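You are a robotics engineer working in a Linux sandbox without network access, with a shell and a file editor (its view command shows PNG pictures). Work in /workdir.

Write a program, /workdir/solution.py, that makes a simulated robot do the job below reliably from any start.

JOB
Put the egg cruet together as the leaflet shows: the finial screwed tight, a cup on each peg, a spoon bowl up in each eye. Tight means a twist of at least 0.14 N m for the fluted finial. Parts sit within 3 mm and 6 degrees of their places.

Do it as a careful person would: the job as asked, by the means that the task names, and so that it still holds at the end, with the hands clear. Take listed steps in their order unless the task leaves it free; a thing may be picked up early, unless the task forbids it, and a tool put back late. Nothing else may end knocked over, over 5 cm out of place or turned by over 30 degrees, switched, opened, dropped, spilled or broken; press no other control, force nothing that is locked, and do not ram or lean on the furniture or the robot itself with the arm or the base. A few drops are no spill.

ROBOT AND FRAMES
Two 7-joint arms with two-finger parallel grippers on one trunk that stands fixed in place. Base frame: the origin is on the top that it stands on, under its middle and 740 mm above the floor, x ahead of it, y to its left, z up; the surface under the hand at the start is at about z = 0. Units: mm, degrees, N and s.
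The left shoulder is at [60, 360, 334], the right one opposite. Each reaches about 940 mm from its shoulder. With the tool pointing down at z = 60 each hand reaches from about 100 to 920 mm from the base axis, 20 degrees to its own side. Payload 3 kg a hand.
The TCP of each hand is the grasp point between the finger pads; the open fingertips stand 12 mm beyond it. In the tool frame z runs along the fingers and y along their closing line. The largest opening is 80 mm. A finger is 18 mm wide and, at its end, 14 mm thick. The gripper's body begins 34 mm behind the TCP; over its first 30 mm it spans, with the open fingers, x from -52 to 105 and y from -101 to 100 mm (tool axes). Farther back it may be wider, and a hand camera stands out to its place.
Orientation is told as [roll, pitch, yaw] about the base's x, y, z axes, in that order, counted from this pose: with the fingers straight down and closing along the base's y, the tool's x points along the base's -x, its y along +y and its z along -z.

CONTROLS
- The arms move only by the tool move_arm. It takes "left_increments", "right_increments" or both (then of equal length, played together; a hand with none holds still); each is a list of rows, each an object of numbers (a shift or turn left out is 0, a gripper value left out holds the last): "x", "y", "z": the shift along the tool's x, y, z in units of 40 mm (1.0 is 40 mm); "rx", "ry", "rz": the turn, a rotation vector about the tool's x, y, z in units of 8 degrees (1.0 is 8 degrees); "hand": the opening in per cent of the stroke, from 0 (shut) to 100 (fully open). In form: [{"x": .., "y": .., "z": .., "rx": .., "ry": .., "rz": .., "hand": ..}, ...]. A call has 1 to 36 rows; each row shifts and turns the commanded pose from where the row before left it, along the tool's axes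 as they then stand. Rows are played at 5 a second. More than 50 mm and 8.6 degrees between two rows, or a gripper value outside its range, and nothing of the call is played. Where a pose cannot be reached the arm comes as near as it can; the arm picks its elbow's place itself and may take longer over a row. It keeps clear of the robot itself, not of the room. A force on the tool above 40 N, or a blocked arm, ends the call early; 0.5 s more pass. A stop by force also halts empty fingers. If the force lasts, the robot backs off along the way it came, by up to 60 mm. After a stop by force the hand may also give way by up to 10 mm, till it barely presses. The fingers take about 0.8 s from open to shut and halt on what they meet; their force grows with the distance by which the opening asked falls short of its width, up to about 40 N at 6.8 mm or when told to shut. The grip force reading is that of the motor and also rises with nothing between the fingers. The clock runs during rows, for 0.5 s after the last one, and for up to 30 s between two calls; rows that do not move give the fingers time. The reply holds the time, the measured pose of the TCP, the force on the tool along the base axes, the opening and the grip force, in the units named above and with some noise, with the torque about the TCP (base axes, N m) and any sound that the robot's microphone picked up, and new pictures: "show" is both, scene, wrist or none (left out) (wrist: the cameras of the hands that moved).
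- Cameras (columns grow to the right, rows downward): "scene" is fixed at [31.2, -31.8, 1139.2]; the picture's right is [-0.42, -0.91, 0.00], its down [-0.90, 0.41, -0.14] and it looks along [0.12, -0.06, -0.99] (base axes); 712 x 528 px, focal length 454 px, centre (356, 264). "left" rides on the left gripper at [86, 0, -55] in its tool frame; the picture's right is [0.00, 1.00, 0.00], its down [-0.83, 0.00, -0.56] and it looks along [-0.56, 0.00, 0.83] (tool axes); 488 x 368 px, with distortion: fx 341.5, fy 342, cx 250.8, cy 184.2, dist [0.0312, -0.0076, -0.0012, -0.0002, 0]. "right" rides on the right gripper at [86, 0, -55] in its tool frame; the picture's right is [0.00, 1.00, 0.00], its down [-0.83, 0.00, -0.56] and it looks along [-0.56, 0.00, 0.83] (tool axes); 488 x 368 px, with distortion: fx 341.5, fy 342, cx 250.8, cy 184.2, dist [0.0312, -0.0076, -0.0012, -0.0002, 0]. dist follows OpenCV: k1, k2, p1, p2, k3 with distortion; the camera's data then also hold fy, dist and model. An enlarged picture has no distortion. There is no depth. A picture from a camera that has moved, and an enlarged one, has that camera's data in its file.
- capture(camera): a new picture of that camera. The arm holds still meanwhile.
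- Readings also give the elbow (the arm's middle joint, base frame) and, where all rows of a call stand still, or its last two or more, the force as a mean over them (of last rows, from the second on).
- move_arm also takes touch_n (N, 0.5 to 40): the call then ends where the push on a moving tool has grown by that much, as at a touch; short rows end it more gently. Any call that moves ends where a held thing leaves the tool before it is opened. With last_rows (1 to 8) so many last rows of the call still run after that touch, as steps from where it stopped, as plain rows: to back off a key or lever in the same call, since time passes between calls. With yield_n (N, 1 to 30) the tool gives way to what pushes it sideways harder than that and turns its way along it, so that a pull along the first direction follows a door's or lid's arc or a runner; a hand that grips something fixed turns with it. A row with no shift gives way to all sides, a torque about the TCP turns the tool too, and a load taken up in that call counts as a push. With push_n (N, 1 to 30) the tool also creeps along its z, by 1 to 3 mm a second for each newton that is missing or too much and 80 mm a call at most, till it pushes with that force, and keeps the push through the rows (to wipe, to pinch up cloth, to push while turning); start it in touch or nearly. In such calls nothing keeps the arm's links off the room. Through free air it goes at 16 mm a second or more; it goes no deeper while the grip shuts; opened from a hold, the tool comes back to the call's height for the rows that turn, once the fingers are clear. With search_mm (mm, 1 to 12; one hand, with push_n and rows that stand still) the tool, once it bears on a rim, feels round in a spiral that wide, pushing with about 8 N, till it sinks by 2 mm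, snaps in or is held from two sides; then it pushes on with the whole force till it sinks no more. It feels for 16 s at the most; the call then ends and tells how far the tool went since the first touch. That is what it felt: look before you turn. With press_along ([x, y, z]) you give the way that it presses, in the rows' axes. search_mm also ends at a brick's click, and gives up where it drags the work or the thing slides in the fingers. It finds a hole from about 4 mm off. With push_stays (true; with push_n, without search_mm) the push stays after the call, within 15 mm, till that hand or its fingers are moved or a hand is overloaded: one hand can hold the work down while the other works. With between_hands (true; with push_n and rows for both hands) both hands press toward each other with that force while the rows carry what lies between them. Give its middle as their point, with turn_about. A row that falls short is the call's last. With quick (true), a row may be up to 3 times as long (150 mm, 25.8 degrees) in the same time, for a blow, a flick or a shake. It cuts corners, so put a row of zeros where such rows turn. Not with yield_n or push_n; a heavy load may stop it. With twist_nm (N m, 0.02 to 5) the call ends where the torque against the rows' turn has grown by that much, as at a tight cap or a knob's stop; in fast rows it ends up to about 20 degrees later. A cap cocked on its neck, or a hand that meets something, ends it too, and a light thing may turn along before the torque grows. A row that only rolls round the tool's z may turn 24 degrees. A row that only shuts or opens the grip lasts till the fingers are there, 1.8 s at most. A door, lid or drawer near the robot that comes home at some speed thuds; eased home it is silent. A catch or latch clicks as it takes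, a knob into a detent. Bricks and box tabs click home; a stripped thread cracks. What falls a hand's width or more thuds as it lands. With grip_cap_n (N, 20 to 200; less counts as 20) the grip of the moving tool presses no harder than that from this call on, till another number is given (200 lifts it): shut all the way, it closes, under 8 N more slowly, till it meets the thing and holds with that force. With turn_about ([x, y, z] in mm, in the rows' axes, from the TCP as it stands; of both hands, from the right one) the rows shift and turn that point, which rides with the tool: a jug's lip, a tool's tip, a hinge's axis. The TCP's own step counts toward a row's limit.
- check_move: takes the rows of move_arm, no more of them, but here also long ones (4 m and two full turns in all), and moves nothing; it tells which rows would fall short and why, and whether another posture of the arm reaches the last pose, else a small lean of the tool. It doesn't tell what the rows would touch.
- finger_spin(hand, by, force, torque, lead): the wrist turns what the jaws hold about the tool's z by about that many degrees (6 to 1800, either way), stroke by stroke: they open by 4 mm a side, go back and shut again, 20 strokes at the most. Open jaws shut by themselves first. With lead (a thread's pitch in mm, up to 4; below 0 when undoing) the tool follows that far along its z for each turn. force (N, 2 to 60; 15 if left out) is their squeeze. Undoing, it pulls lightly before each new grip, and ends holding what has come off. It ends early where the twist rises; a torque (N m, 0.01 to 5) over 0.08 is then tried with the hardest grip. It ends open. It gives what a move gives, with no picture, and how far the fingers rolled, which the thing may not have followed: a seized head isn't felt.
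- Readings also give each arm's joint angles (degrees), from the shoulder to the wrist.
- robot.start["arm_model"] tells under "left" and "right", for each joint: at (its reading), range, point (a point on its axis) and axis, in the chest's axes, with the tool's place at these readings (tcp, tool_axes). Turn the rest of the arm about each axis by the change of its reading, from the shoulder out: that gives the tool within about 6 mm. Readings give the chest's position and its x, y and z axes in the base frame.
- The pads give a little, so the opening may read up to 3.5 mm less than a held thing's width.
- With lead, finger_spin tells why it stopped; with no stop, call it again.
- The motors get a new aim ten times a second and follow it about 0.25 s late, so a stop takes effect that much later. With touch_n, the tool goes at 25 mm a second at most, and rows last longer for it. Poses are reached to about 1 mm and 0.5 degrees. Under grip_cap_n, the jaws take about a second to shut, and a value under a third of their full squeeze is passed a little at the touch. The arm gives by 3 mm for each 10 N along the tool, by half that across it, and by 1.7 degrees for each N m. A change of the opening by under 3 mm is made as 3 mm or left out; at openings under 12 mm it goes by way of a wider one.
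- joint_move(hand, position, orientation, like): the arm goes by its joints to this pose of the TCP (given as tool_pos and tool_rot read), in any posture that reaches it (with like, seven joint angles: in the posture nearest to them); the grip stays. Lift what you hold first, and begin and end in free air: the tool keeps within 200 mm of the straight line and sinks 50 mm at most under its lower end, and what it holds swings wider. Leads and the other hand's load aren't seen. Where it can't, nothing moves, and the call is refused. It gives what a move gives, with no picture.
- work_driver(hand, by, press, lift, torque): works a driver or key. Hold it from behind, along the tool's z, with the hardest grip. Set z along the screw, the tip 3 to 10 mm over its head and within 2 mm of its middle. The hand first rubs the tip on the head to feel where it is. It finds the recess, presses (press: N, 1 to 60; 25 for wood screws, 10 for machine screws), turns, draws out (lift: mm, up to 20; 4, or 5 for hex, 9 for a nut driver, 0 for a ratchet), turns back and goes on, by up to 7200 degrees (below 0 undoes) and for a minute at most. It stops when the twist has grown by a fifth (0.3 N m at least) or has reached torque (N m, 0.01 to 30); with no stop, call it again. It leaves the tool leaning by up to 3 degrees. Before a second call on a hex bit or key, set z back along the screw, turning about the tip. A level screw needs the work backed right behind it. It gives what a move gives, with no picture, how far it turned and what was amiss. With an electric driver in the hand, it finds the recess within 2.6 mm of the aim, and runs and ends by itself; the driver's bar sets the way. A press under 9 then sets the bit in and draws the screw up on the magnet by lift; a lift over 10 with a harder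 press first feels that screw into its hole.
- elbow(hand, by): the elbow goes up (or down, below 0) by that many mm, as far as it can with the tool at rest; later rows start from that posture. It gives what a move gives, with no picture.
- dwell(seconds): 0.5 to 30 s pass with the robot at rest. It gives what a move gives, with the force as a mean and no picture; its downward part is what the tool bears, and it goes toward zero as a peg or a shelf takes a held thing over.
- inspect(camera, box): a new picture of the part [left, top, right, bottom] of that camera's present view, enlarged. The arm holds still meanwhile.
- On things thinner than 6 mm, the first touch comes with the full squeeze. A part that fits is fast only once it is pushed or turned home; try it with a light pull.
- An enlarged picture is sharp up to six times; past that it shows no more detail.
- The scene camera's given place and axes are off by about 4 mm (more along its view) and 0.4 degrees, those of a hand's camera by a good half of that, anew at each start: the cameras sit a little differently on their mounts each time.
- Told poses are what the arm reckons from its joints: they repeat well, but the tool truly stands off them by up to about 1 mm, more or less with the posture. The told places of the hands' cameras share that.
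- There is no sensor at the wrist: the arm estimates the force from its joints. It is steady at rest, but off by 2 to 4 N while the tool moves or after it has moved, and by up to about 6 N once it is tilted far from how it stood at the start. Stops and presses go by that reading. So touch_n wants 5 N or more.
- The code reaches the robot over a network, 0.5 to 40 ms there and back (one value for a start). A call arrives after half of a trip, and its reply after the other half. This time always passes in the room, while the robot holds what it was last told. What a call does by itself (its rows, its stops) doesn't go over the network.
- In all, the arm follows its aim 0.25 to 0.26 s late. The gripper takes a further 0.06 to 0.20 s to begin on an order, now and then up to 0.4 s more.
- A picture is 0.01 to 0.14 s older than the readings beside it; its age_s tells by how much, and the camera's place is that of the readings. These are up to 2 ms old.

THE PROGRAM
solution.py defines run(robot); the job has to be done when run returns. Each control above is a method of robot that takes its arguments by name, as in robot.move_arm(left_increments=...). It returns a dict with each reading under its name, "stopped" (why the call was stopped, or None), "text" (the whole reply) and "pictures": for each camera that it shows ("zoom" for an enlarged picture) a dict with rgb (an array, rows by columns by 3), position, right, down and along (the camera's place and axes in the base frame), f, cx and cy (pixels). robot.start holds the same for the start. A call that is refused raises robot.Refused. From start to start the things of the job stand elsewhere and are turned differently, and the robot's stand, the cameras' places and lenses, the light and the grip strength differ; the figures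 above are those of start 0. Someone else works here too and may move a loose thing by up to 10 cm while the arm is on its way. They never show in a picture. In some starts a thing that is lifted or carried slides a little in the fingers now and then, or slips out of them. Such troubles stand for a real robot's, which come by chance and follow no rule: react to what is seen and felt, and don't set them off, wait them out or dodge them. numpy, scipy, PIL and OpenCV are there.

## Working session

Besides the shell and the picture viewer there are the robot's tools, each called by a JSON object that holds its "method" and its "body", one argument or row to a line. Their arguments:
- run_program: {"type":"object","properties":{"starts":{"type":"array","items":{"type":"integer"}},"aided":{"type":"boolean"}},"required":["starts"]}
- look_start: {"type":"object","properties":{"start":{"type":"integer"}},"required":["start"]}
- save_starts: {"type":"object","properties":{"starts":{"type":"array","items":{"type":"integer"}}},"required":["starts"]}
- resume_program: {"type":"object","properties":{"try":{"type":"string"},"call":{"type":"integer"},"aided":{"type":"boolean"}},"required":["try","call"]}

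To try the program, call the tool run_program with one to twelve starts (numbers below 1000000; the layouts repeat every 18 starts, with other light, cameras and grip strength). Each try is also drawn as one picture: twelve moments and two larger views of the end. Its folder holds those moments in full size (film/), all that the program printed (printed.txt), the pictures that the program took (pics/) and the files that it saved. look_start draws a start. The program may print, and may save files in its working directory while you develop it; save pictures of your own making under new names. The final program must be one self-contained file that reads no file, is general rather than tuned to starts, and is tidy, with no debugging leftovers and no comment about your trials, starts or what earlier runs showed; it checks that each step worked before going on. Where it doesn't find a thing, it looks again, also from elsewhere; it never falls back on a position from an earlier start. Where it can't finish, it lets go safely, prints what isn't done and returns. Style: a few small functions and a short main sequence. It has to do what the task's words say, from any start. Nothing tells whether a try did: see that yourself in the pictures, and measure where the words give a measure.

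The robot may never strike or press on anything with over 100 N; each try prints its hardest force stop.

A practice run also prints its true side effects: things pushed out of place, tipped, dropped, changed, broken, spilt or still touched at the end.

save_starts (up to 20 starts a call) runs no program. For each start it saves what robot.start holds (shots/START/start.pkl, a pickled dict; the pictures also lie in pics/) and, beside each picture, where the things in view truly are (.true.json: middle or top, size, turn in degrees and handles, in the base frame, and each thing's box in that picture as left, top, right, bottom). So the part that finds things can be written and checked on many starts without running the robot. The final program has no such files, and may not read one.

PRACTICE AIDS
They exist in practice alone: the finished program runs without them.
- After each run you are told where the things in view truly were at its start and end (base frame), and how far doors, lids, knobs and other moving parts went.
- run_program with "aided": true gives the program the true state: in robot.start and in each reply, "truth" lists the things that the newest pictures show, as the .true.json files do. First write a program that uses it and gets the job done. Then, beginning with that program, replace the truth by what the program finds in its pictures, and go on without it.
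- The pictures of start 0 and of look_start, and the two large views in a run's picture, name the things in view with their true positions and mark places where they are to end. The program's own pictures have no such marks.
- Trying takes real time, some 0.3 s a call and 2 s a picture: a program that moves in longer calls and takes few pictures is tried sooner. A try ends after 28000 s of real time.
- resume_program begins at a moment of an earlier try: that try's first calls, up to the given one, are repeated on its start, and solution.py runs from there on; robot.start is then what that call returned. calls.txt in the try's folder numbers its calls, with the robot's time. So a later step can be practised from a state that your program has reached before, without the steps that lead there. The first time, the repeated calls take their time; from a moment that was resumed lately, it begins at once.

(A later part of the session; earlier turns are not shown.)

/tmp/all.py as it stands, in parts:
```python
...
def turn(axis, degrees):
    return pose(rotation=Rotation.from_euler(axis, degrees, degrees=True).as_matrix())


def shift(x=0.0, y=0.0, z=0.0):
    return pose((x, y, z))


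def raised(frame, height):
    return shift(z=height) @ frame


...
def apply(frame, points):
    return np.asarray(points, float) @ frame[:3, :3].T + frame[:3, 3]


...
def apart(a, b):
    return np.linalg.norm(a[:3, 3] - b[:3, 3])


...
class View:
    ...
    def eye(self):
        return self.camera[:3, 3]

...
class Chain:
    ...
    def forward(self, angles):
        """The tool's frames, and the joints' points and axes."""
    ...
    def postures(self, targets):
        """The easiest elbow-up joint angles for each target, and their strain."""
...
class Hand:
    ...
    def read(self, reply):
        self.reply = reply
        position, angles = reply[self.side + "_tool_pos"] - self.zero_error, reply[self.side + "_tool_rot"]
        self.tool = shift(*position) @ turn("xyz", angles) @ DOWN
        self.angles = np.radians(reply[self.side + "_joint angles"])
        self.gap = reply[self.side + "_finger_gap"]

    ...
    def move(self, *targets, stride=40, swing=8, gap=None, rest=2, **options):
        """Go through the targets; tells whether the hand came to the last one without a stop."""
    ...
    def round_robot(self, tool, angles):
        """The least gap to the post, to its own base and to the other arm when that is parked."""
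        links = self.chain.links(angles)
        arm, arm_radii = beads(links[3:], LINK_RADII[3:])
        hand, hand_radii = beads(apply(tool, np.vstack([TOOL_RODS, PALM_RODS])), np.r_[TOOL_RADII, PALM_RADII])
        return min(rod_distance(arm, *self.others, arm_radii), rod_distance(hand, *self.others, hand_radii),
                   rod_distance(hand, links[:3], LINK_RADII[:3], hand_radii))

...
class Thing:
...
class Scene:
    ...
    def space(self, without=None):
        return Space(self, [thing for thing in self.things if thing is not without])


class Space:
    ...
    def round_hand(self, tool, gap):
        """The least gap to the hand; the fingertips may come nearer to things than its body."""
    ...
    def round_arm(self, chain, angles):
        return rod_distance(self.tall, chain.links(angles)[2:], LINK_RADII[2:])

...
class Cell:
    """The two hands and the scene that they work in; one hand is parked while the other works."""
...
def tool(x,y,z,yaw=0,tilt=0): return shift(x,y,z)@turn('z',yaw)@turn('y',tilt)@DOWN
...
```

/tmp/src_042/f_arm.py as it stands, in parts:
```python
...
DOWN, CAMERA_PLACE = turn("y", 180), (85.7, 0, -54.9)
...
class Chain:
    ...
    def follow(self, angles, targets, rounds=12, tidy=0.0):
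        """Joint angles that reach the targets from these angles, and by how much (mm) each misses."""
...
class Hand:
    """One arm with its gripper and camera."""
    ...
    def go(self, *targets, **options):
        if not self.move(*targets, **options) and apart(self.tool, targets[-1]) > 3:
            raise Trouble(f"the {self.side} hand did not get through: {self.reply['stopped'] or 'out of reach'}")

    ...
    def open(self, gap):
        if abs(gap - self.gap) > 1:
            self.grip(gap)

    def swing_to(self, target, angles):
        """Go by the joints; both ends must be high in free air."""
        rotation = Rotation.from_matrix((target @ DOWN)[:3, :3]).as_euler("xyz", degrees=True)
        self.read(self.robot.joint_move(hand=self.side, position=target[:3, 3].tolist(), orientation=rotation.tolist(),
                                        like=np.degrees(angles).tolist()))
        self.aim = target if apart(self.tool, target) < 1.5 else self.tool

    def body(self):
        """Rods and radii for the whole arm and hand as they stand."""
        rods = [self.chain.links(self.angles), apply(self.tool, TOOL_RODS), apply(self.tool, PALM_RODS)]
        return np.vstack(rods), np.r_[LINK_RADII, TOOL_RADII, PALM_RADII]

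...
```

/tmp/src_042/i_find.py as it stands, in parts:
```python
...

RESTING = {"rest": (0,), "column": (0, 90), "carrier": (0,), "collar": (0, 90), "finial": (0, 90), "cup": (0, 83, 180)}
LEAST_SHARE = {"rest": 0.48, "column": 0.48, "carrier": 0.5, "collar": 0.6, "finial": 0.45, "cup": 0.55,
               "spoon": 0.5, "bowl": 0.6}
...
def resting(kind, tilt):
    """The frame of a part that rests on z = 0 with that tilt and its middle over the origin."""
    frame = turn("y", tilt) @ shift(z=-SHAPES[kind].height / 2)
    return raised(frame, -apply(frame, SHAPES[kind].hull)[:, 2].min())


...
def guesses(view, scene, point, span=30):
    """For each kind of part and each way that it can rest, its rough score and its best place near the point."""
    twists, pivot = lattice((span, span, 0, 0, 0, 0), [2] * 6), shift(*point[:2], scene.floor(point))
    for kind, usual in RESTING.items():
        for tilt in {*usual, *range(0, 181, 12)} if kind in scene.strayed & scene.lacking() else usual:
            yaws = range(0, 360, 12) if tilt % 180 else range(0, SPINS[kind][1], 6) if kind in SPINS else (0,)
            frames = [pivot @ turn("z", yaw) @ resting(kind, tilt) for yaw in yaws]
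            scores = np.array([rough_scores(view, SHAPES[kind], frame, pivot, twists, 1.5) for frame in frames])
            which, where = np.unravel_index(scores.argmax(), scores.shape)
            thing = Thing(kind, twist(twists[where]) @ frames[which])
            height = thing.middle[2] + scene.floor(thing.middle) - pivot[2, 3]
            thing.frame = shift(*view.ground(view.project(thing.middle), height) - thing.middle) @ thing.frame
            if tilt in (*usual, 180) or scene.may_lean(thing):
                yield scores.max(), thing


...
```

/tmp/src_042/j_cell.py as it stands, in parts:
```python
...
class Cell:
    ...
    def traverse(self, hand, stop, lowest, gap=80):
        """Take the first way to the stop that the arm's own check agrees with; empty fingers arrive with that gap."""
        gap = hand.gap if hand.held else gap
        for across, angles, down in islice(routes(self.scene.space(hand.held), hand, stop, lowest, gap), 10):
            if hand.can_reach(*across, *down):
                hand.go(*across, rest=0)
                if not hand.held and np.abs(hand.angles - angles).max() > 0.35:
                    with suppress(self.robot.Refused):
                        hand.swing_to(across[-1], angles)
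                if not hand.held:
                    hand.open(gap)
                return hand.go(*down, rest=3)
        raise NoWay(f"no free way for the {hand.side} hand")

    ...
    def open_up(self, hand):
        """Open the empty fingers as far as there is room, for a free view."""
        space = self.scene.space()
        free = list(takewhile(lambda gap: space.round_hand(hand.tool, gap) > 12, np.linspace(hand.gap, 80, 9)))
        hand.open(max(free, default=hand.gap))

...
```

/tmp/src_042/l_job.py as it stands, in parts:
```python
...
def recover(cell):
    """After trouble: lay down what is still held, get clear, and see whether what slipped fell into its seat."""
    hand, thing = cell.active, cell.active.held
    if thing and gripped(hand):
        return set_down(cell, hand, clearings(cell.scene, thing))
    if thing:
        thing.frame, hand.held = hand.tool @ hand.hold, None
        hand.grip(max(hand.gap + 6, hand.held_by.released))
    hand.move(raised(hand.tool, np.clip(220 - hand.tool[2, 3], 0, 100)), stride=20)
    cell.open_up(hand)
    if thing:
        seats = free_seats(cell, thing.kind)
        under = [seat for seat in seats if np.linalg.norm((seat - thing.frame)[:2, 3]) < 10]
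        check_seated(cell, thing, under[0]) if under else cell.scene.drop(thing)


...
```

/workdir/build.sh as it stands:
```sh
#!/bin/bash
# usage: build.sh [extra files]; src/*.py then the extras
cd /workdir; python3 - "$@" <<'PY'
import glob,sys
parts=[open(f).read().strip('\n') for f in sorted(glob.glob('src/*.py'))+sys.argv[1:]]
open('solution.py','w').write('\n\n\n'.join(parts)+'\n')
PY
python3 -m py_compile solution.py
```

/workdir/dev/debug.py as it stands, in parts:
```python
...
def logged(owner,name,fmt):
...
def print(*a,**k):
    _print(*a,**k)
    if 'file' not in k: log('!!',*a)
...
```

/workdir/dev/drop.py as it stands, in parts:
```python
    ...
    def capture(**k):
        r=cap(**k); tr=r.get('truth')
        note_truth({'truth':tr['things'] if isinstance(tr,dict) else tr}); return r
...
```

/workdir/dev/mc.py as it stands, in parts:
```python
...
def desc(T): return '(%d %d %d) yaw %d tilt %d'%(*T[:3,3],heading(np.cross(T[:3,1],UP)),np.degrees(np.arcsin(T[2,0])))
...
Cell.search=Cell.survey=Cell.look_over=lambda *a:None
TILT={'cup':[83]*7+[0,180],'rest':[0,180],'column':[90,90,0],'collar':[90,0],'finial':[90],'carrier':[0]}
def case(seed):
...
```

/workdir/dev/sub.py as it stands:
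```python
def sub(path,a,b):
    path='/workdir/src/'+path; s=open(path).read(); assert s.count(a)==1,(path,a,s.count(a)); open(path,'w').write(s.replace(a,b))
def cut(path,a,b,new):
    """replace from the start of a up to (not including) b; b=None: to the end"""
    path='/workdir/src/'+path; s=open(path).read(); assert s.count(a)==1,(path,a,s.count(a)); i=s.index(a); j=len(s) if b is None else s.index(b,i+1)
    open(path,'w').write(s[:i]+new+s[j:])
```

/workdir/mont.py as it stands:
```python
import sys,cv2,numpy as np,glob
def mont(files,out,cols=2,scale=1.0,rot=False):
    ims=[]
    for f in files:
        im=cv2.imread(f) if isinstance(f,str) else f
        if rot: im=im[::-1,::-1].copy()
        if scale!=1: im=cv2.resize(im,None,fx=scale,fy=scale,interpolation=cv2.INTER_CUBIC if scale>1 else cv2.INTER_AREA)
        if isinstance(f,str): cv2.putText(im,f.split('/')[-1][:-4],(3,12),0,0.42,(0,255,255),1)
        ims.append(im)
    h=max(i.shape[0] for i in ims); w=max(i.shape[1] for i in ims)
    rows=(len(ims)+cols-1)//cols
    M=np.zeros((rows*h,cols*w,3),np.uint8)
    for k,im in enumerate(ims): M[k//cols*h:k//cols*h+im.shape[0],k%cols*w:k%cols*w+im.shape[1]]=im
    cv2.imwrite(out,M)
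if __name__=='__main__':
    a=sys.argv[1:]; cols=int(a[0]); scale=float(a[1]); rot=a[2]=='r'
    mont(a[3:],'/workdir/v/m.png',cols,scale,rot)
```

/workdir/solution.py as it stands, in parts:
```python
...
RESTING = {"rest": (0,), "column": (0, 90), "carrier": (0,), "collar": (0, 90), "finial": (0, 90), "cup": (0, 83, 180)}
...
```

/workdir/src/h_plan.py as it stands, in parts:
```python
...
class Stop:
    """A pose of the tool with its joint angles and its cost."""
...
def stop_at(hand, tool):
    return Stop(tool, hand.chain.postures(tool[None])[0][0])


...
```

```bash
cd /workdir && echo "== 183"; grep -v "usual d\|seen_in_seat\|choose_plan none" runs/045_start183/log.txt | awk '/DROPPED/{n=NR} {a[NR]=$0} END{for(i=n;i<n+26;i++)print a[i]}' | cut -c1-190; echo "== 185";  grep -v "usual d\|seen_in_seat\|choose_plan none" runs/045_start185/log.txt | awk '/DROPPED/{n=NR} {a[NR]=$0} END{for(i=n;i<n+26;i++)print a[i]}' | cut -c1-190
```

```text
== 183
[780 1490s] DROPPED cup row 3 of 38 (255 96 152) yaw 14 tilt 30 gap 0.0
[780 1490s] !! Trying anew: test drop
[783 1494s] drop [('cup', [254.0, 96.0, 128.0])] cpu 0
[786 1498s] TRUTH plated egg cup [159.0, 142.0, 19.0] tilt 84 yaw 59.0
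[789 1498s] identify [126. 142.] -> ('cup', [157.7, 143.3, 19.4], 84) cpu 8
[800 1553s] choose_plan cup [ 170. -100.   19.] right cost 2.9 | (173 -101 37) yaw 149 tilt -14 -> (393 223 47) yaw 149 tilt 0 cpu 3
[802 1554s]   sees cup d [ 0.3  0.7 -0.4  0.  -0.9  0.2] share 0.81 shown 1.00 ev 134 (183.6 -77.8 15.8) ln 84.2
[810 1566s] take gap 53.7 cpu 0
[815 1574s]   see_held cup d [ 0.   0.4  0.3 -0.  -0.2 -0. ] share 0.87 shown 0.86 ev 130 (406.7 243.8 46.5) ln 83.2
[819 1580s]   * move_arm row 6 (right hand): changed by as much as was asked;   [395.2, 223.0, 47.0] F [0.4, -0.7, 0.2] gap 53.7
[822 1584s] make_room done cpu 62
[825 1589s] TRUTH plated egg cup [394.0, 222.0, 28.0] tilt 81 yaw -120.0
[832 1601s] choose_plan cup [394. 221.  28.] right cost 1.8 | (382 202 36) yaw 59 tilt -3 -> (357 -198 75) yaw -59 tilt 80 cpu 2
[834 1602s]   sees cup d [-0.8 -0.9 -0.2  0.  -2.3 -0.3] share 0.84 shown 1.00 ev 211 (406.8 245.2 23.8) ln 80.7
[842 1615s] take gap 41.3 cpu 0
[847 1624s]   see_held cup d [ 1.2  0.  -1.   0.  -2.1  0.1] share 0.69 shown 0.43 ev 58 (356.3 -195.1 57.8) ln 2.0
[850 1629s]   * move_arm row 7 (right hand): changed by as much as was asked;   [357.8, -198.2, 74.7] F [4.0, -3.3, 1.6] gap 41.3
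[850 1629s] lower True dz 0.5 cpu 0
[857 1641s] TRUTH plated egg cup [355.0, -195.0, 52.0] tilt 0 yaw 121.0
[858 1641s] make_room done cpu 42
[862 1674s] make_room done cpu 41
[881 1750s] approach refused left (135 148 27) yaw -13 tilt -14 cpu 2
[888 1775s] choose_plan cup [158. 143.  19.] left cost 13.5 | (136 148 26) yaw -13 tilt -4 -> (338 218 58) yaw -30 tilt 79 cpu 6
[890 1776s]   sees cup d [-4.8  2.6 -0.7  0.   0.4  0.2] share 0.81 shown 1.00 ev 201 (187.9 133.3 16.1) ln 84.6
[897 1788s] take gap 42.8 cpu 0
[903 1802s]   see_held cup d [ 1.3  0.  -0.1 -0.1 -2.4 -0.6] share 0.89 shown 0.38 ev 81 (335.6 220.4 32.9) ln 2.9
== 185
[494 907s] DROPPED finial row 5 of 29 (504 -155 159) yaw 127 tilt 27 gap 0.0
[494 907s] !! Trying anew: test drop
[497 912s] drop [('finial', [506.0, -157.0, 152.0])] cpu 0
[502 918s] identify [ 514. -106.] -> ('finial', [522.5, -84.1, 13.3], 90) cpu 9
[511 949s] choose_plan finial [522. -84.  13.] right cost 5.7 | (521 -83 20) yaw 171 tilt 29 -> (457 -342 27) yaw 149 tilt -15 cpu 2
[513 950s]   sees finial d [ 0.7 -0.3  0.  -0.  -1.1  0.3] share 0.59 shown 1.00 ev 37 (516.8 -102.5 12.9) ln 88.8
[521 963s]   * move_arm row 4 (right hand): the held thing left the tool;   [520.8, -84.1, 44.7] F [2.5, 0.4, -0.4] gap 35.2
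[521 963s] take gap 35.2 cpu 1
[525 970s] !! Trying anew: the finial is not in the fingers (opening 0.7 mm)
[528 975s] drop [('finial', [454.0, -340.0, 43.0])] cpu 0
[533 984s] identify [511. -87.] -> ('finial', [517.3, -70.8, 16.8], 130) cpu 9
[538 998s] make_room done cpu 6
[543 1008s] make_room done cpu 6
[548 1018s] make_room done cpu 6
[553 1028s] make_room done cpu 6
[558 1039s] make_room done cpu 6
[563 1049s] make_room done cpu 6
[563 1049s] !! Trying anew: the finial could not be taken
[569 1060s] make_room done cpu 6
[574 1070s] make_room done cpu 7
[579 1081s] make_room done cpu 7
[584 1092s] make_room done cpu 7
[589 1102s] make_room done cpu 6
[594 1112s] make_room done cpu 6
[594 1112s] !! Trying anew: the finial could not be taken
[600 1123s] make_room done cpu 6
```

```bash
cd /workdir && echo "== 183"; grep -v "usual d\|seen_in_seat\|choose_plan none" runs/045_start183/log.txt | awk -F'[][ ]' '$2>=903' | head -14 | cut -c1-190; grep "choose_plan\|make_room" runs/045_start183/log.txt | awk -F'[][ ]' '$2>=903' | head -6 | cut -c1-160; echo "== 175";  grep -v "usual d\|seen_in_seat\|choose_plan none" runs/045_start175/log.txt | awk -F'[][ ]' '$2>=412' | head -14 | cut -c1-190; echo == 174; grep -B4 "DROPPED collar" runs/045_start174/log.txt | cut -c1-190; ls runs/045_start185/o5[0-3]*.png runs/045_start175/film/
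```

```text
== 183
[903 1802s]   see_held cup d [ 1.3  0.  -0.1 -0.1 -2.4 -0.6] share 0.89 shown 0.38 ev 81 (335.6 220.4 32.9) ln 2.9
[904 1803s]   * move_arm row 3 (left hand): the arm was blocked;   [337.9, 218.1, 72.0] F [0.1, 3.5, 0.6] gap 42.8
[907 1807s]   * move_arm row 4 (left hand): the arm was blocked (hand on something outside);   [338.6, 218.2, 63.1] F [1.1, 5.0, 1.0] gap 42.8
[908 1808s]   * move_arm row 3 (left hand): changed by as much as was asked;   [337.2, 218.1, 59.6] F [0.7, 3.9, 2.1] gap 42.7
[911 1813s] make_room done cpu 46
[911 1813s] approach refused left (373 220 362) yaw 0 tilt 34 cpu 1
[911 1813s] approach refused right (373 220 362) yaw 0 tilt 34 cpu 0
[911 1813s] approach refused left (333 180 362) yaw -89 tilt 34 cpu 1
[911 1813s] approach refused right (299 200 362) yaw -149 tilt 34 cpu 0
[911 1813s] approach refused left (334 220 60) yaw -30 tilt 14 cpu 1
[911 1813s] approach refused right (335 221 60) yaw 14 tilt 37 cpu 0
[911 1813s] approach refused right (335 219 60) yaw -45 tilt 37 cpu 0
[911 1813s] approach refused right (333 220 60) yaw -135 tilt 14 cpu 0
[911 1813s] approach refused left (335 221 60) yaw 14 tilt 37 cpu 1
[911 1813s] make_room done cpu 46
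[911 1813s] choose_plan none cpu 30
[911 1813s] make_room done cpu 21
[911 1813s] choose_plan none cpu 28
[911 1813s] make_room done cpu 15
[911 1813s] choose_plan none cpu 28
== 175
[412 738s] DROPPED finial row 18 of 24 (354 -18 236) yaw 26 tilt 73 gap 0.0
[412 738s] !! Trying anew: test drop
[428 764s] drop [('finial', [355.0, -20.0, 152.0])] cpu 0
[431 771s] TRUTH fluted finial [-36.0, -102.0, 15.0] tilt 130 yaw -115.0
[514 1034s] !! Trying anew: no loose finial was found
[553 1151s] !! Trying anew: no loose finial was found
[591 1260s] !! Trying anew: no loose finial was found
[628 1370s] !! Trying anew: no loose finial was found
[667 1494s] !! Trying anew: no loose finial was found
[706 1604s] !! Trying anew: no loose finial was found
[743 1722s] !! Giving up: no loose finial was found. Not done: placing the finial, tightening the finial, placing the cups, placing the spoons.
[748 1737s] END real 2594 cpu 692
== 174
[253 467s] TRUTH spoon carrier [356.0, -120.0, 103.0] tilt 0 yaw 90.0
[260 474s] choose_plan collar [195. 264.   7.] right cost 6.3 | (197 264 16) yaw 0 tilt 45 -> (356 -118 134) yaw 45 tilt 45 cpu 1
[262 476s]   sees collar d [-1.6 -1.1  0.  -0.   0.  -0. ] share 0.76 shown 1.00 ev 63 (193.7 263.2 0.0) ln 0.0
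[270 488s] take gap 17.9 cpu 0
[272 492s] DROPPED collar row 5 of 25 (224 227 186) yaw 5 tilt 42 gap 0.0
runs/045_start185/o513_sees_finial.png

runs/045_start175/film/:
00_0s.png
01_55s.png
02_108s.png
03_184s.png
04_266s.png
05_419s.png
06_581s.png
07_854s.png
08_1007s.png
09_1255s.png
10_1469s.png
11_1737s.png
```

```bash
cd /workdir && ls runs/045_start183/film/ | tail -4; ls runs/045_start183/pics | tail -4; f=$(ls runs/045_start183/pics/*.json | grep -v true | tail -1); cat $f | head -c 900; echo; rm -f v/m.png; python3 mont.py 2 0.9 n $(ls runs/045_start183/film/* | tail -2); grep find_leaflet runs/045_start183/log.txt | tail -1 | cut -c1-150
```

```text
08_1066s.png
09_1311s.png
10_1623s.png
11_2063s.png
954_zoom.json
954_zoom.png
967_zoom.json
967_zoom.png
{"position": [371.2, 199.4, 175.7], "right": [0.4981, 0.8671, -0.001], "down": [0.6084, -0.3501, -0.7122], "along": [-0.618, 0.3542, -0.702], "f": 784.8, "cx": 244.5, "cy": -50.7, "age_s": 0.125}
[49 102s]   find_leaflet leaflet d [-39.3 -11.6   0.    0.    0.4   0.9] share 0.73 shown 0.48 ev 446 (535.8 -130.0 0.0) ln 0.4
```

View /workdir/v/m.png

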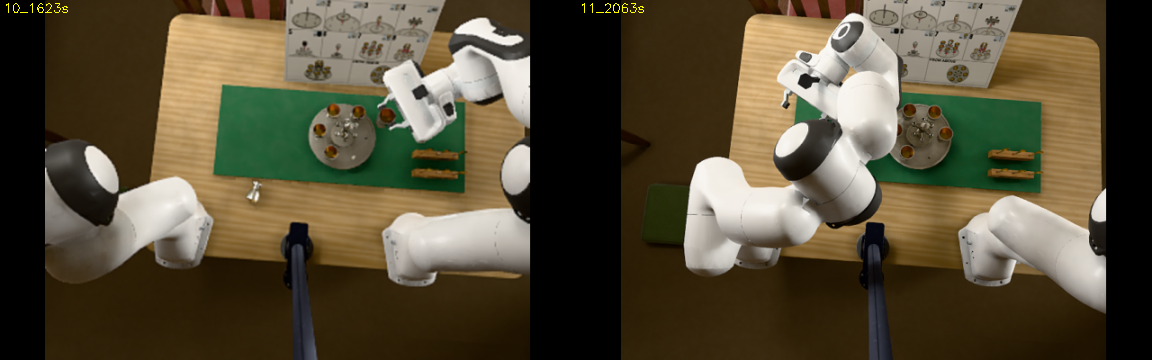

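```bash
cd /workdir && cat > /tmp/elb.py <<'E'
def run(robot):
    np.set_printoptions(suppress=True,linewidth=200)
    for side in ('left','right'):
        if side not in robot.start.get('pictures',{}):
            robot.start.setdefault('pictures',{})[side]=robot.capture(camera=side)['pictures'][side]
    cell=Cell(robot); h=cell.hands[0]; sc=cell.scene
    sc.things=[Thing('stand',shift(355,-120,9)),Thing('board',shift(355,-120,9)),Thing('leaflet',shift(535.8,-130,0)@turn('z',0.9))]
    sp=sc.space()
    def show(tag):
        q=h.chain.postures(h.tool[None])[0][0]
        print(tag,h.tool[:3,3].round(),'q',np.degrees(h.angles).round(),'tidy',np.degrees(q).round(),'elbow',h.reply['left_elbow'],'tidy elbow',h.chain.forward(q)[1][0,3].round(),
              'arm %.0f hand %.0f robot %.0f | tidy arm %.0f robot %.0f'%(sp.round_arm(h.chain,h.angles),sp.round_hand(h.tool,43),h.round_robot(h.tool,h.angles),sp.round_arm(h.chain,q),h.round_robot(h.tool,q)),h.reply['stopped'],'t',h.reply['time'])
        robot.capture(camera='scene')
    show('start')
    for _ in range(2):
        h.read(robot.elbow(hand='left',by=300)); print(h.reply['text'][:200]); show('elbow')
    h.aim=h.tool
    h.move(raised(h.tool,58-h.tool[2,3]),stride=3,touch_n=6); show('down')
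E
./build.sh /tmp/elb.py
```

```text
(no output)
```

{"method": "resume_program", "body": {
  "try": "045_start183",
  "call": 903
}}

```text
start 183: the program ran to its end; ended at 1807 s after 9 calls; force stops 0; side effects: ec cup1 is still touched; picture: runs/046_start183/film.png
truly, at the start (base frame, mm): spoon rest middle [450.0, 40.0, 24.0], turned -90.0 degrees; cream column middle [328.0, 49.0, 29.0], turned 47.0 degrees; spoon carrier middle [450.0, -280.0, 17.0], turned -90.0 degrees; black collar middle [186.0, 244.0, 9.0], turned -85.0 degrees; plated egg cup middle [174.0, 2.0, 27.0], turned 109.0 degrees; egg spoon middle [254.0, -365.0, 65.0], turned -90.0 degrees; plated egg cup middle [130.0, 94.0, 27.0], turned -132.0 degrees; egg spoon middle [254.0, -415.0, 65.0], turned -90.0 degrees; plated egg cup middle [350.0, 135.0, 36.0], turned -90.0 degrees; egg spoon middle [254.0, -465.0, 65.0], turned -90.0 degrees; plated egg cup middle [492.0, 197.0, 36.0], turned -163.0 degrees; egg spoon middle [314.0, -366.0, 65.0], turned -90.0 degrees; plated egg cup middle [501.0, 275.0, 36.0], turned -23.0 degrees; egg spoon middle [314.0, -415.0, 65.0], turned -90.0 degrees; plated egg cup middle [417.0, 250.0, 36.0], turned 144.0 degrees; egg spoon middle [314.0, -465.0, 65.0], turned -90.0 degrees
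truly, at the end (base frame, mm): spoon rest middle [355.0, -119.0, 40.0], turned 0.0 degrees; cream column middle [355.0, -119.0, 75.0], turned 78.0 degrees; spoon carrier middle [354.0, -120.0, 103.0], turned 149.0 degrees; plated egg cup middle [355.0, -195.0, 52.0], turned 121.0 degrees; egg spoon middle [254.0, -365.0, 65.0], turned -90.0 degrees; plated egg cup middle [333.0, 223.0, 36.0], turned -12.0 degrees; egg spoon middle [254.0, -415.0, 65.0], turned -90.0 degrees; plated egg cup middle [290.0, -82.0, 52.0], turned -29.0 degrees; egg spoon middle [254.0, -465.0, 65.0], turned -90.0 degrees; plated egg cup middle [420.0, -158.0, 52.0], turned 166.0 degrees; egg spoon middle [314.0, -366.0, 65.0], turned -90.0 degrees; plated egg cup middle [420.0, -82.0, 52.0], turned -53.0 degrees; egg spoon middle [314.0, -415.0, 65.0], turned -90.0 degrees; plated egg cup middle [356.0, -43.0, 52.0], turned -141.0 degrees; egg spoon middle [314.0, -465.0, 65.0], turned -90.0 degrees; fluted finial middle [355.0, -120.0, 146.0], turned -50.0 degrees
start [338. 218.  81.] q [-99. -63. 128. 114.  24. 112. -35.] tidy [ 29.  40.  -1. 116.  -1. 104.  -1.] elbow [170.9, 70.0, 435.1] tidy elbow [295. 232. 522.] arm 73 hand 25 robot 32 | tidy arm 68 robot 212 None t 1802.0
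time: 1803.7
left_tool_pos: [337.6, 219.1, 81.5]
left_tool_rot: [0.8, 79.8, -29.1]
left_ft_force: [0.5, 3.6, 0.7]
left_ft_torque: [-0.38, -0.35, 0.33]
left_finger_gap: 42.8
left_finger_force: 20.8
lef
elbow [338. 219.  81.] q [-130.  -43.  158.  115.    7.  104.  -12.] tidy [ 29.  40.  -1. 116.  -2. 104.  -1.] elbow [258.0, 171.0, 512.1] tidy elbow [295. 232. 521.] arm 69 hand 24 robot 147 | tidy arm 67 robot 213 None t 1803.7
time: 1804.5
left_tool_pos: [337.5, 218.8, 81.3]
left_tool_rot: [0.8, 79.9, -29.1]
left_ft_force: [0.4, 3.5, 0.4]
left_ft_torque: [-0.39, -0.31, 0.34]
left_finger_gap: 42.8
left_finger_force: 20.7
lef
elbow [338. 219.  81.] q [-130.  -43.  158.  115.    7.  104.  -12.] tidy [ 29.  41.  -1. 115.  -2. 104.  -1.] elbow [257.9, 170.0, 511.9] tidy elbow [295. 232. 521.] arm 69 hand 24 robot 147 | tidy arm 66 robot 213 None t 1804.5
down [338. 218.  60.] q [-117.  -52.  146.  114.   14.  105.  -21.] tidy [ 29.  44.  -1. 114.  -1. 102.  -1.] elbow [233.0, 122.9, 477.0] tidy elbow [304. 227. 506.] arm 61 hand 8 robot 105 | tidy arm 57 robot 217 stopped in row 10 (left hand): the force on the tool changed by as much as was asked; the commanded pose now lies on the row's line, as far along as the tool got t 1807.1
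```

```bash
cd /workdir && python3 - <<'E'
import sys; sys.path.insert(0,'dev')
from sub import sub
sub('f_arm.py','''    def swing_to(self, target, angles):
        """Go by the joints; both ends must be high in free air."""
        rotation = Rotation.from_matrix((target @ DOWN)[:3, :3]).as_euler("xyz", degrees=True)
        self.read(self.robot.joint_move(hand=self.side, position=target[:3, 3].tolist(), orientation=rotation.tolist(),
                                        like=np.degrees(angles).tolist()))
        self.aim = target if apart(self.tool, target) < 1.5 else self.tool
''','''    def untangle(self, angles):
        """Rows let the arm drift from its planned joint angles; if it has, swing it back to them high in free air."""
        if np.abs(self.angles - angles).max() < (1.0 if self.held else 0.35):
            return
        top = raised(self.aim, max(0, 240 - self.aim[2, 3]))
        rotation = Rotation.from_matrix((top @ DOWN)[:3, :3]).as_euler("xyz", degrees=True)
        if apart(top, self.aim) < 5 or self.move(top, rest=0):
            with suppress(self.robot.Refused):
                self.read(self.robot.joint_move(hand=self.side, position=top[:3, 3].tolist(),
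                                                orientation=rotation.tolist(), like=np.degrees(angles).tolist()))
                self.aim = top if apart(self.tool, top) < 1.5 else self.tool
''')
sub('j_cell.py','''                if not hand.held and np.abs(hand.angles - angles).max() > 0.35:
                    with suppress(self.robot.Refused):
                        hand.swing_to(across[-1], angles)
                if not hand.held:
                    hand.open(gap)
                return hand.go(*down, rest=3)
''','''                hand.untangle(angles)
                if not hand.held:
                    hand.open(gap)
                return hand.go(*across[-1:] * (apart(hand.aim, across[-1]) > 5), *down, rest=3)
''')
sub('l_job.py','''    cell.open_up(hand)
    if thing:
        seats''','''    cell.open_up(hand)
    hand.untangle(stop_at(hand, hand.tool).angles)
    if thing:
        seats''')
E
grep -n "swing_to" src/*.py; python3 - <<'E'
s=open('/tmp/elb.py').read()
a=s.index("    for _ in range(2):")
s=s[:a]+'''    h.held=Thing('cup',np.eye(4)); here=h.aim; q=h.chain.postures(h.tool[None])[0][0]
    top=raised(here,240-here[2,3]); q0=h.chain.follow(h.angles,top[None],20)[0][0]; q1=h.chain.postures(top[None])[0][0]
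    print(h.chain.forward(np.linspace(q0,q1,7))[0][:,:3,3].round().tolist())
    jm=robot.joint_move
    def joint_move(**k):
        show('before')
        try: return jm(**k)
        except robot.Refused as e: print('REFUSED',e); raise
    robot.joint_move=joint_move
    h.untangle(q); show('swung'); print(h.gap)
    h.go(here); show('back')
    h.move(raised(h.tool,58-h.tool[2,3]),stride=3,touch_n=6); show('down')
'''
open('/tmp/elb.py','w').write(s)
E
./build.sh /tmp/elb.py
```

```text
(no output)
```

{"method": "resume_program", "body": {
  "try": "045_start183",
  "call": 903
}}

```text
start 183: the program ran to its end; ended at 1808 s after 11 calls; force stops 0; side effects: ec cup1 is still touched; picture: runs/047_start183/film.png
truly, at the start (base frame, mm): spoon rest middle [450.0, 40.0, 24.0], turned -90.0 degrees; cream column middle [328.0, 49.0, 29.0], turned 47.0 degrees; spoon carrier middle [450.0, -280.0, 17.0], turned -90.0 degrees; black collar middle [186.0, 244.0, 9.0], turned -85.0 degrees; plated egg cup middle [174.0, 2.0, 27.0], turned 109.0 degrees; egg spoon middle [254.0, -365.0, 65.0], turned -90.0 degrees; plated egg cup middle [130.0, 94.0, 27.0], turned -132.0 degrees; egg spoon middle [254.0, -415.0, 65.0], turned -90.0 degrees; plated egg cup middle [350.0, 135.0, 36.0], turned -90.0 degrees; egg spoon middle [254.0, -465.0, 65.0], turned -90.0 degrees; plated egg cup middle [492.0, 197.0, 36.0], turned -163.0 degrees; egg spoon middle [314.0, -366.0, 65.0], turned -90.0 degrees; plated egg cup middle [501.0, 275.0, 36.0], turned -23.0 degrees; egg spoon middle [314.0, -415.0, 65.0], turned -90.0 degrees; plated egg cup middle [417.0, 250.0, 36.0], turned 144.0 degrees; egg spoon middle [314.0, -465.0, 65.0], turned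 -90.0 degrees
truly, at the end (base frame, mm): spoon rest middle [355.0, -119.0, 40.0], turned 0.0 degrees; cream column middle [355.0, -119.0, 75.0], turned 78.0 degrees; spoon carrier middle [354.0, -120.0, 103.0], turned 149.0 degrees; plated egg cup middle [355.0, -195.0, 52.0], turned 121.0 degrees; egg spoon middle [254.0, -365.0, 65.0], turned -90.0 degrees; plated egg cup middle [333.0, 224.0, 36.0], turned -12.0 degrees; egg spoon middle [254.0, -415.0, 65.0], turned -90.0 degrees; plated egg cup middle [290.0, -82.0, 52.0], turned -29.0 degrees; egg spoon middle [254.0, -465.0, 65.0], turned -90.0 degrees; plated egg cup middle [420.0, -158.0, 52.0], turned 166.0 degrees; egg spoon middle [314.0, -366.0, 65.0], turned -90.0 degrees; plated egg cup middle [420.0, -82.0, 52.0], turned -53.0 degrees; egg spoon middle [314.0, -415.0, 65.0], turned -90.0 degrees; egg spoon middle [314.0, -465.0, 65.0], turned -90.0 degrees; fluted finial middle [355.0, -120.0, 146.0], turned -50.0 degrees; cruet stand middle [355.0, -120.0, 73.0], turned -90.0 degrees
start [338. 219.  82.] q [-99. -63. 128. 114.  24. 112. -35.] tidy [ 29.  40.  -1. 116.  -1. 104.  -1.] elbow [171.0, 70.0, 435.1] tidy elbow [294. 232. 522.] arm 73 hand 26 robot 32 | tidy arm 68 robot 212 None t 1802.0
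[[338.0, 219.0, 240.0], [336.0, 189.0, 327.0], [330.0, 187.0, 382.0], [334.0, 198.0, 395.0], [343.0, 206.0, 365.0], [346.0, 209.0, 306.0], [338.0, 219.0, 240.0]]
before [337. 218. 240.] q [-89. -46. 113. 119.  10. 123. -35.] tidy [ 29.  20.  -0. 119.  -2. 120.  -1.] elbow [129.8, 109.1, 530.9] tidy elbow [224. 272. 603.] arm 145 hand 189 robot 16 | tidy arm 139 robot 186 None t 1803.6
REFUSED it found no way there; nothing moved
swung [337. 218. 240.] q [-89. -46. 113. 119.  10. 123. -35.] tidy [ 29.  20.  -0. 119.  -2. 120.  -1.] elbow [129.8, 109.1, 530.9] tidy elbow [224. 272. 603.] arm 145 hand 189 robot 16 | tidy arm 139 robot 186 None t 1803.6
42.8
back [338. 219.  81.] q [-99. -63. 128. 114.  24. 112. -35.] tidy [ 29.  40.  -1. 116.  -2. 104.  -1.] elbow [170.9, 70.0, 434.9] tidy elbow [295. 233. 523.] arm 73 hand 26 robot 33 | tidy arm 68 robot 213 None t 1805.4
down [338. 220.  59.] q [-100.  -65.  129.  113.   25.  110.  -35.] tidy [ 29.  43.  -1. 115.  -2. 102.  -1.] elbow [177.0, 67.1, 419.9] tidy elbow [303. 228. 508.] arm 63 hand 8 robot 37 | tidy arm 59 robot 217 stopped in row 9 (left hand): the force on the tool changed by as much as was asked; the commanded pose now lies on the row's line, as far along as the tool got t 1807.9
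```

```bash
cd /workdir && python3 - <<'E'
s=open('/tmp/elb.py').read()
a=s.index("    h.held=Thing(")
s=s[:a]+'''    here=h.aim; top=raised(here,240-here[2,3]); q1=h.chain.postures(top[None])[0][0]
    def swing(T,q,tag):
        try:
            h.read(robot.joint_move(hand='left',position=T[:3,3].tolist(),orientation=Rotation.from_matrix((T@DOWN)[:3,:3]).as_euler('xyz',degrees=True).tolist(),like=np.degrees(q).tolist())); h.aim=h.tool; show(tag); return True
        except robot.Refused as e: print(tag,'REFUSED',e)
    h.go(top); q0=h.angles.copy(); mid=(q0+q1)/2
    if swing(h.chain.forward(mid)[0][0],mid,'leg1') and swing(top,q1,'leg2'):
        print('back to the bad posture'); swing(h.chain.forward(mid)[0][0],mid,'undo1'); swing(top,q0,'undo2')
    h.read(robot.elbow(hand='left',by=300)); h.aim=h.tool; show('elbow')
    if not swing(top,q1,'direct'):
        q0=h.angles.copy(); mid=(q0+q1)/2
        swing(h.chain.forward(mid)[0][0],mid,'leg1b'); swing(top,q1,'leg2b')
    print(h.gap)
'''
s=s.replace("        robot.capture(camera='scene')\n","").replace(",'tidy elbow',h.chain.forward(q)[1][0,3].round()","").replace("'tidy',np.degrees(q).round(),","")
open('/tmp/elb.py','w').write(s)
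E
./build.sh /tmp/elb.py
```

```text
(no output)
```

{"method": "resume_program", "body": {
  "try": "045_start183",
  "call": 903
}}

```text
start 183: the program ran to its end; ended at 1815 s after 11 calls; force stops 0; side effects: ec cup1 is still touched; picture: runs/048_start183/film.png
truly, at the start (base frame, mm): spoon rest middle [450.0, 40.0, 24.0], turned -90.0 degrees; cream column middle [328.0, 49.0, 29.0], turned 47.0 degrees; spoon carrier middle [450.0, -280.0, 17.0], turned -90.0 degrees; black collar middle [186.0, 244.0, 9.0], turned -85.0 degrees; plated egg cup middle [174.0, 2.0, 27.0], turned 109.0 degrees; egg spoon middle [254.0, -365.0, 65.0], turned -90.0 degrees; plated egg cup middle [130.0, 94.0, 27.0], turned -132.0 degrees; egg spoon middle [254.0, -415.0, 65.0], turned -90.0 degrees; plated egg cup middle [350.0, 135.0, 36.0], turned -90.0 degrees; egg spoon middle [254.0, -465.0, 65.0], turned -90.0 degrees; plated egg cup middle [492.0, 197.0, 36.0], turned -163.0 degrees; egg spoon middle [314.0, -366.0, 65.0], turned -90.0 degrees; plated egg cup middle [501.0, 275.0, 36.0], turned -23.0 degrees; egg spoon middle [314.0, -415.0, 65.0], turned -90.0 degrees; plated egg cup middle [417.0, 250.0, 36.0], turned 144.0 degrees; egg spoon middle [314.0, -465.0, 65.0], turned -90.0 degrees
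truly, at the end (base frame, mm): spoon rest middle [355.0, -119.0, 40.0], turned 0.0 degrees; cream column middle [355.0, -119.0, 75.0], turned 78.0 degrees; spoon carrier middle [354.0, -120.0, 103.0], turned 149.0 degrees; plated egg cup middle [355.0, -195.0, 52.0], turned 121.0 degrees; egg spoon middle [254.0, -365.0, 65.0], turned -90.0 degrees; plated egg cup middle [333.0, 223.0, 216.0], turned -12.0 degrees; egg spoon middle [254.0, -415.0, 65.0], turned -90.0 degrees; plated egg cup middle [290.0, -82.0, 52.0], turned -29.0 degrees; egg spoon middle [254.0, -465.0, 65.0], turned -90.0 degrees; plated egg cup middle [420.0, -158.0, 52.0], turned 166.0 degrees; egg spoon middle [314.0, -366.0, 65.0], turned -90.0 degrees; plated egg cup middle [420.0, -82.0, 52.0], turned -53.0 degrees; egg spoon middle [314.0, -415.0, 65.0], turned -90.0 degrees; plated egg cup middle [356.0, -43.0, 52.0], turned -141.0 degrees; egg spoon middle [314.0, -465.0, 65.0], turned -90.0 degrees; fluted finial middle [355.0, -120.0, 146.0], turned -50.0 degrees
start [338. 219.  82.] q [-99. -63. 128. 114.  24. 112. -35.] elbow [171.0, 70.0, 435.1] arm 73 hand 26 robot 32 | tidy arm 68 robot 212 None t 1802.0
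leg1 [333. 197. 394.] q [-27. -12.  54. 119.   4. 122. -17.] elbow [74.9, 293.0, 652.9] arm 280 hand 370 robot 137 | tidy arm 280 robot 186 None t 1806.5
leg2 [338. 218. 240.] q [ 29.  20.  -0. 119.  -2. 120.  -1.] elbow [224.2, 271.0, 602.1] arm 138 hand 188 robot 186 | tidy arm 137 robot 186 None t 1808.8
back to the bad posture
undo1 [334. 198. 394.] q [-27. -12.  54. 119.   4. 122. -17.] elbow [75.0, 293.1, 652.9] arm 280 hand 370 robot 137 | tidy arm 279 robot 186 None t 1811.1
undo2 [339. 219. 239.] q [-89. -47. 112. 118.  11. 123. -36.] elbow [130.2, 106.0, 527.2] arm 144 hand 187 robot 15 | tidy arm 137 robot 187 None t 1813.7
elbow [338. 219. 239.] q [-118.  -24.  145.  119.    2.  120.  -13.] elbow [191.9, 212.1, 594.0] arm 141 hand 188 robot 122 | tidy arm 137 robot 186 None t 1815.2
direct REFUSED it found no way there; nothing moved
leg1b REFUSED it found no way there; nothing moved
leg2b REFUSED it found no way there; nothing moved
42.8
```

```bash
cd /workdir && python3 - <<'E'
import sys; sys.path.insert(0,'dev')
from sub import sub,cut
cut('f_arm.py','    def untangle(self, angles):','    def body(self):','''    def swing_to(self, target, angles):
        """Go by the joints; both ends must be high in free air."""
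        rotation = Rotation.from_matrix((target @ DOWN)[:3, :3]).as_euler("xyz", degrees=True)
        self.read(self.robot.joint_move(hand=self.side, position=target[:3, 3].tolist(), orientation=rotation.tolist(),
                                        like=np.degrees(angles).tolist()))
        self.aim = target if apart(self.tool, target) < 1.5 else self.tool

    def untangle(self, angles):
        """Rows let the arm drift from its planned joint angles; if it has, rise and swing it back, in short legs."""
        drift, top = np.abs(self.angles - angles).max(), raised(self.aim, max(0, 240 - self.aim[2, 3]))
        if drift > (1.0 if self.held else 0.35) and (apart(top, self.aim) < 5 or self.move(top, rest=0)):
            legs = np.linspace(self.angles, self.chain.follow(angles, top[None])[0][0], 2 + int(drift / 1.3))[1:]
            with suppress(self.robot.Refused):
                for target, leg in zip([*self.chain.forward(legs)[0][:-1], top], legs):
                    self.swing_to(raised(target, max(0, 240 - target[2, 3])), leg)

''')
sub('h_plan.py','''    return Stop(tool, hand.chain.postures(tool[None])[0][0])
''','''    (angles,), (cost,) = hand.chain.postures(tool[None])
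    return Stop(tool, angles, cost)
''')
sub('l_job.py','''    hand.untangle(stop_at(hand, hand.tool).angles)
''','''    if (easy := stop_at(hand, hand.tool)).cost < np.inf:
        hand.untangle(easy.angles)
''')
sub('j_cell.py','''                return hand.go(*across[-1:] * (apart(hand.aim, across[-1]) > 5), *down, rest=3)
''','''                back = across[-1:] if apart(hand.aim, across[-1]) > 5 else []
                return hand.go(*back, *down, rest=3)
''')
sub('i_find.py','''RESTING = {"rest": (0,), "column": (0, 90), "carrier": (0,), "collar": (0, 90), "finial": (0, 90), "cup": (0, 83, 180)}
''','''RESTING = {"rest": (0,), "column": (0, 90), "carrier": (0,), "collar": (0, 90), "finial": (0, 90, 130),
           "cup": (0, 83, 180)}
''')
E
cat dev/sub.py; grep -n "def body" -A5 src/f_arm.py; grep -n "\.body()" src/*.py; sed -n '/def swing_to/,/def body/p' src/f_arm.py | head -30; awk 'length>120' src/*.py
sed -i "s/'finial':\[90\]/'finial':[130]/" dev/mc.py; python3 - <<'E'
import sys
sys.argv=sys.argv[:1]
exec(open('/workdir/dev/mc.py').read())
print(resting('finial',130)[:3,3], apply(resting('finial',130),[0,0,20]))
seeds=[s for s in range(0,260) if case(s)[1].kind=='finial']
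print(','.join(map(str,seeds)))
open('/tmp/seeds','w').write(','.join(map(str,seeds)))
E
```

```text
def sub(path,a,b):
    path='/workdir/src/'+path; s=open(path).read(); assert s.count(a)==1,(path,a,s.count(a)); open(path,'w').write(s.replace(a,b))
def cut(path,a,b,new):
    """replace from the start of a up to (not including) b; b=None: to the end"""
    path='/workdir/src/'+path; s=open(path).read(); assert s.count(a)==1,(path,a,s.count(a)); i=s.index(a); j=len(s) if b is None else s.index(b,i+1)
    open(path,'w').write(s[:i]+new+s[j:])
201:    def body(self):
202-        """Rods and radii for the whole arm and hand as they stand."""
203-        rods = [self.chain.links(self.angles), apply(self.tool, TOOL_RODS), apply(self.tool, PALM_RODS)]
204-        return np.vstack(rods), np.r_[LINK_RADII, TOOL_RADII, PALM_RADII]
205-
206-    def round_robot(self, tool, angles):
    def swing_to(self, target, angles):
        """Go by the joints; both ends must be high in free air."""
        rotation = Rotation.from_matrix((target @ DOWN)[:3, :3]).as_euler("xyz", degrees=True)
        self.read(self.robot.joint_move(hand=self.side, position=target[:3, 3].tolist(), orientation=rotation.tolist(),
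                                        like=np.degrees(angles).tolist()))
        self.aim = target if apart(self.tool, target) < 1.5 else self.tool

    def untangle(self, angles):
        """Rows let the arm drift from its planned joint angles; if it has, rise and swing it back, in short legs."""
        drift, top = np.abs(self.angles - angles).max(), raised(self.aim, max(0, 240 - self.aim[2, 3]))
        if drift > (1.0 if self.held else 0.35) and (apart(top, self.aim) < 5 or self.move(top, rest=0)):
            legs = np.linspace(self.angles, self.chain.follow(angles, top[None])[0][0], 2 + int(drift / 1.3))[1:]
            with suppress(self.robot.Refused):
                for target, leg in zip([*self.chain.forward(legs)[0][:-1], top], legs):
                    self.swing_to(raised(target, max(0, 240 - target[2, 3])), leg)

    def body(self):
[-15.32088886   0.          27.24359327] [ 0.          0.         14.38784108]
29,52,55,66,86,156,194,245
```

```bash
cd /workdir && python3 - <<'E'
import sys; sys.path.insert(0,'dev')
from sub import sub,cut
cut('f_arm.py','    def body(self):','    def round_robot(','')
E
./build.sh && python3 - <<'E'
import ast,re
s=open('/workdir/solution.py').read(); t=ast.parse(s)
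names=set()
for n in ast.walk(t):
    if isinstance(n,(ast.FunctionDef,ast.ClassDef)): names.add(n.name)
    if isinstance(n,ast.Attribute) and isinstance(n.ctx,ast.Store): names.add(n.attr)
for n in t.body:
    if isinstance(n,ast.Assign):
        for x in ast.walk(n.targets[0]):
            if isinstance(x,ast.Name): names.add(x.id)
    if isinstance(n,(ast.Import,ast.ImportFrom)):
        for a in n.names: names.add(a.asname or a.name)
print('unused:',[n for n in names if len(re.findall(r'\b%s\b'%n,s))<2])
E
cat >> dev/debug.py <<'E'
logged(Hand,'swing_to',lambda r,h,T,q:h.held and 'holding %s %s %s'%(h.held.kind,desc(T),np.degrees(h.angles).round()))
E
export OMP_NUM_THREADS=1; timeout 500 python3 dev/mc.py seeds $(cat /tmp/seeds) | cut -c1-190
```

```text
unused: []
OK  29 L11 finial [ 356. -174.] tilt 130 yaw 46 10s finial left 2.9 w25 (357 -173 28) yaw -133 tilt -10 | finial right 1.9 w25 (433 -281 28) yaw 59 tilt -20
OK  52 L16 finial [453.   4.] tilt 130 yaw 176 9s finial right 2.8 w25 (451 3 28) yaw -3 tilt -10 | finial right 1.7 w25 (453 -460 27) yaw 0 tilt -10
OK  55 L1 finial [ 272. -279.] tilt 130 yaw 177 25s finial left 17.6 w25 (271 -279 27) yaw 7 tilt 4 | finial right 2.9 w25 (253 62 28) yaw -60 tilt -30
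OK  66 L12 finial [ 363. -321.] tilt 130 yaw 170 25s finial right 9.4 w25 (362 -320 27) yaw -9 tilt 4 | finial right 1.7 w25 (453 -460 27) yaw 0 tilt -9
OK  86 L14 finial [ 338. -269.] tilt 130 yaw 132 9s finial left 4.9 w25 (336 -268 28) yaw 132 tilt 10 | finial right 1.2 w25 (433 -301 28) yaw 59 tilt -19
OK  156 L12 finial [ 382. -359.] tilt 130 yaw 92 9s finial right 5.5 w25 (382 -355 30) yaw 92 tilt 39 | finial right 1.6 w25 (453 -457 28) yaw 119 tilt 29
OK  194 L14 finial [ 369. -288.] tilt 130 yaw 167 9s finial right 6.0 w25 (368 -288 27) yaw -12 tilt 4 | finial right 1.7 w25 (453 -460 27) yaw 0 tilt -9
OK  245 L11 finial [ 308. -224.] tilt 130 yaw 84 10s finial right 3.4 w25 (308 -221 30) yaw 84 tilt 40 | finial right 3.3 w25 (458 -360 29) yaw 0 tilt 59
```

```bash
cd /workdir && python3 - <<'E'
import sys; sys.path.insert(0,'dev')
from sub import sub,cut
sub('i_find.py','''RESTING = {"rest": (0,), "column": (0, 90), "carrier": (0,), "collar": (0, 90), "finial": (0, 90, 130),
           "cup": (0, 83, 180)}
''','''RESTING = {"rest": (0,), "column": (0, 90), "carrier": (0,), "collar": (0, 90), "finial": (0, 90), "cup": (0, 83, 180)}
FALLEN = {"rest": 180, "finial": 132}  # a further tilt that a part may rest with after a fall
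''')
sub('i_find.py','if tilt in (*usual, 180) or','if tilt in (*usual, FALLEN.get(kind)) or')
E
./build.sh dev/debug.py; awk 'length>120' src/*.py; cp -r src /tmp/src_049
```

```text
(no output)
```

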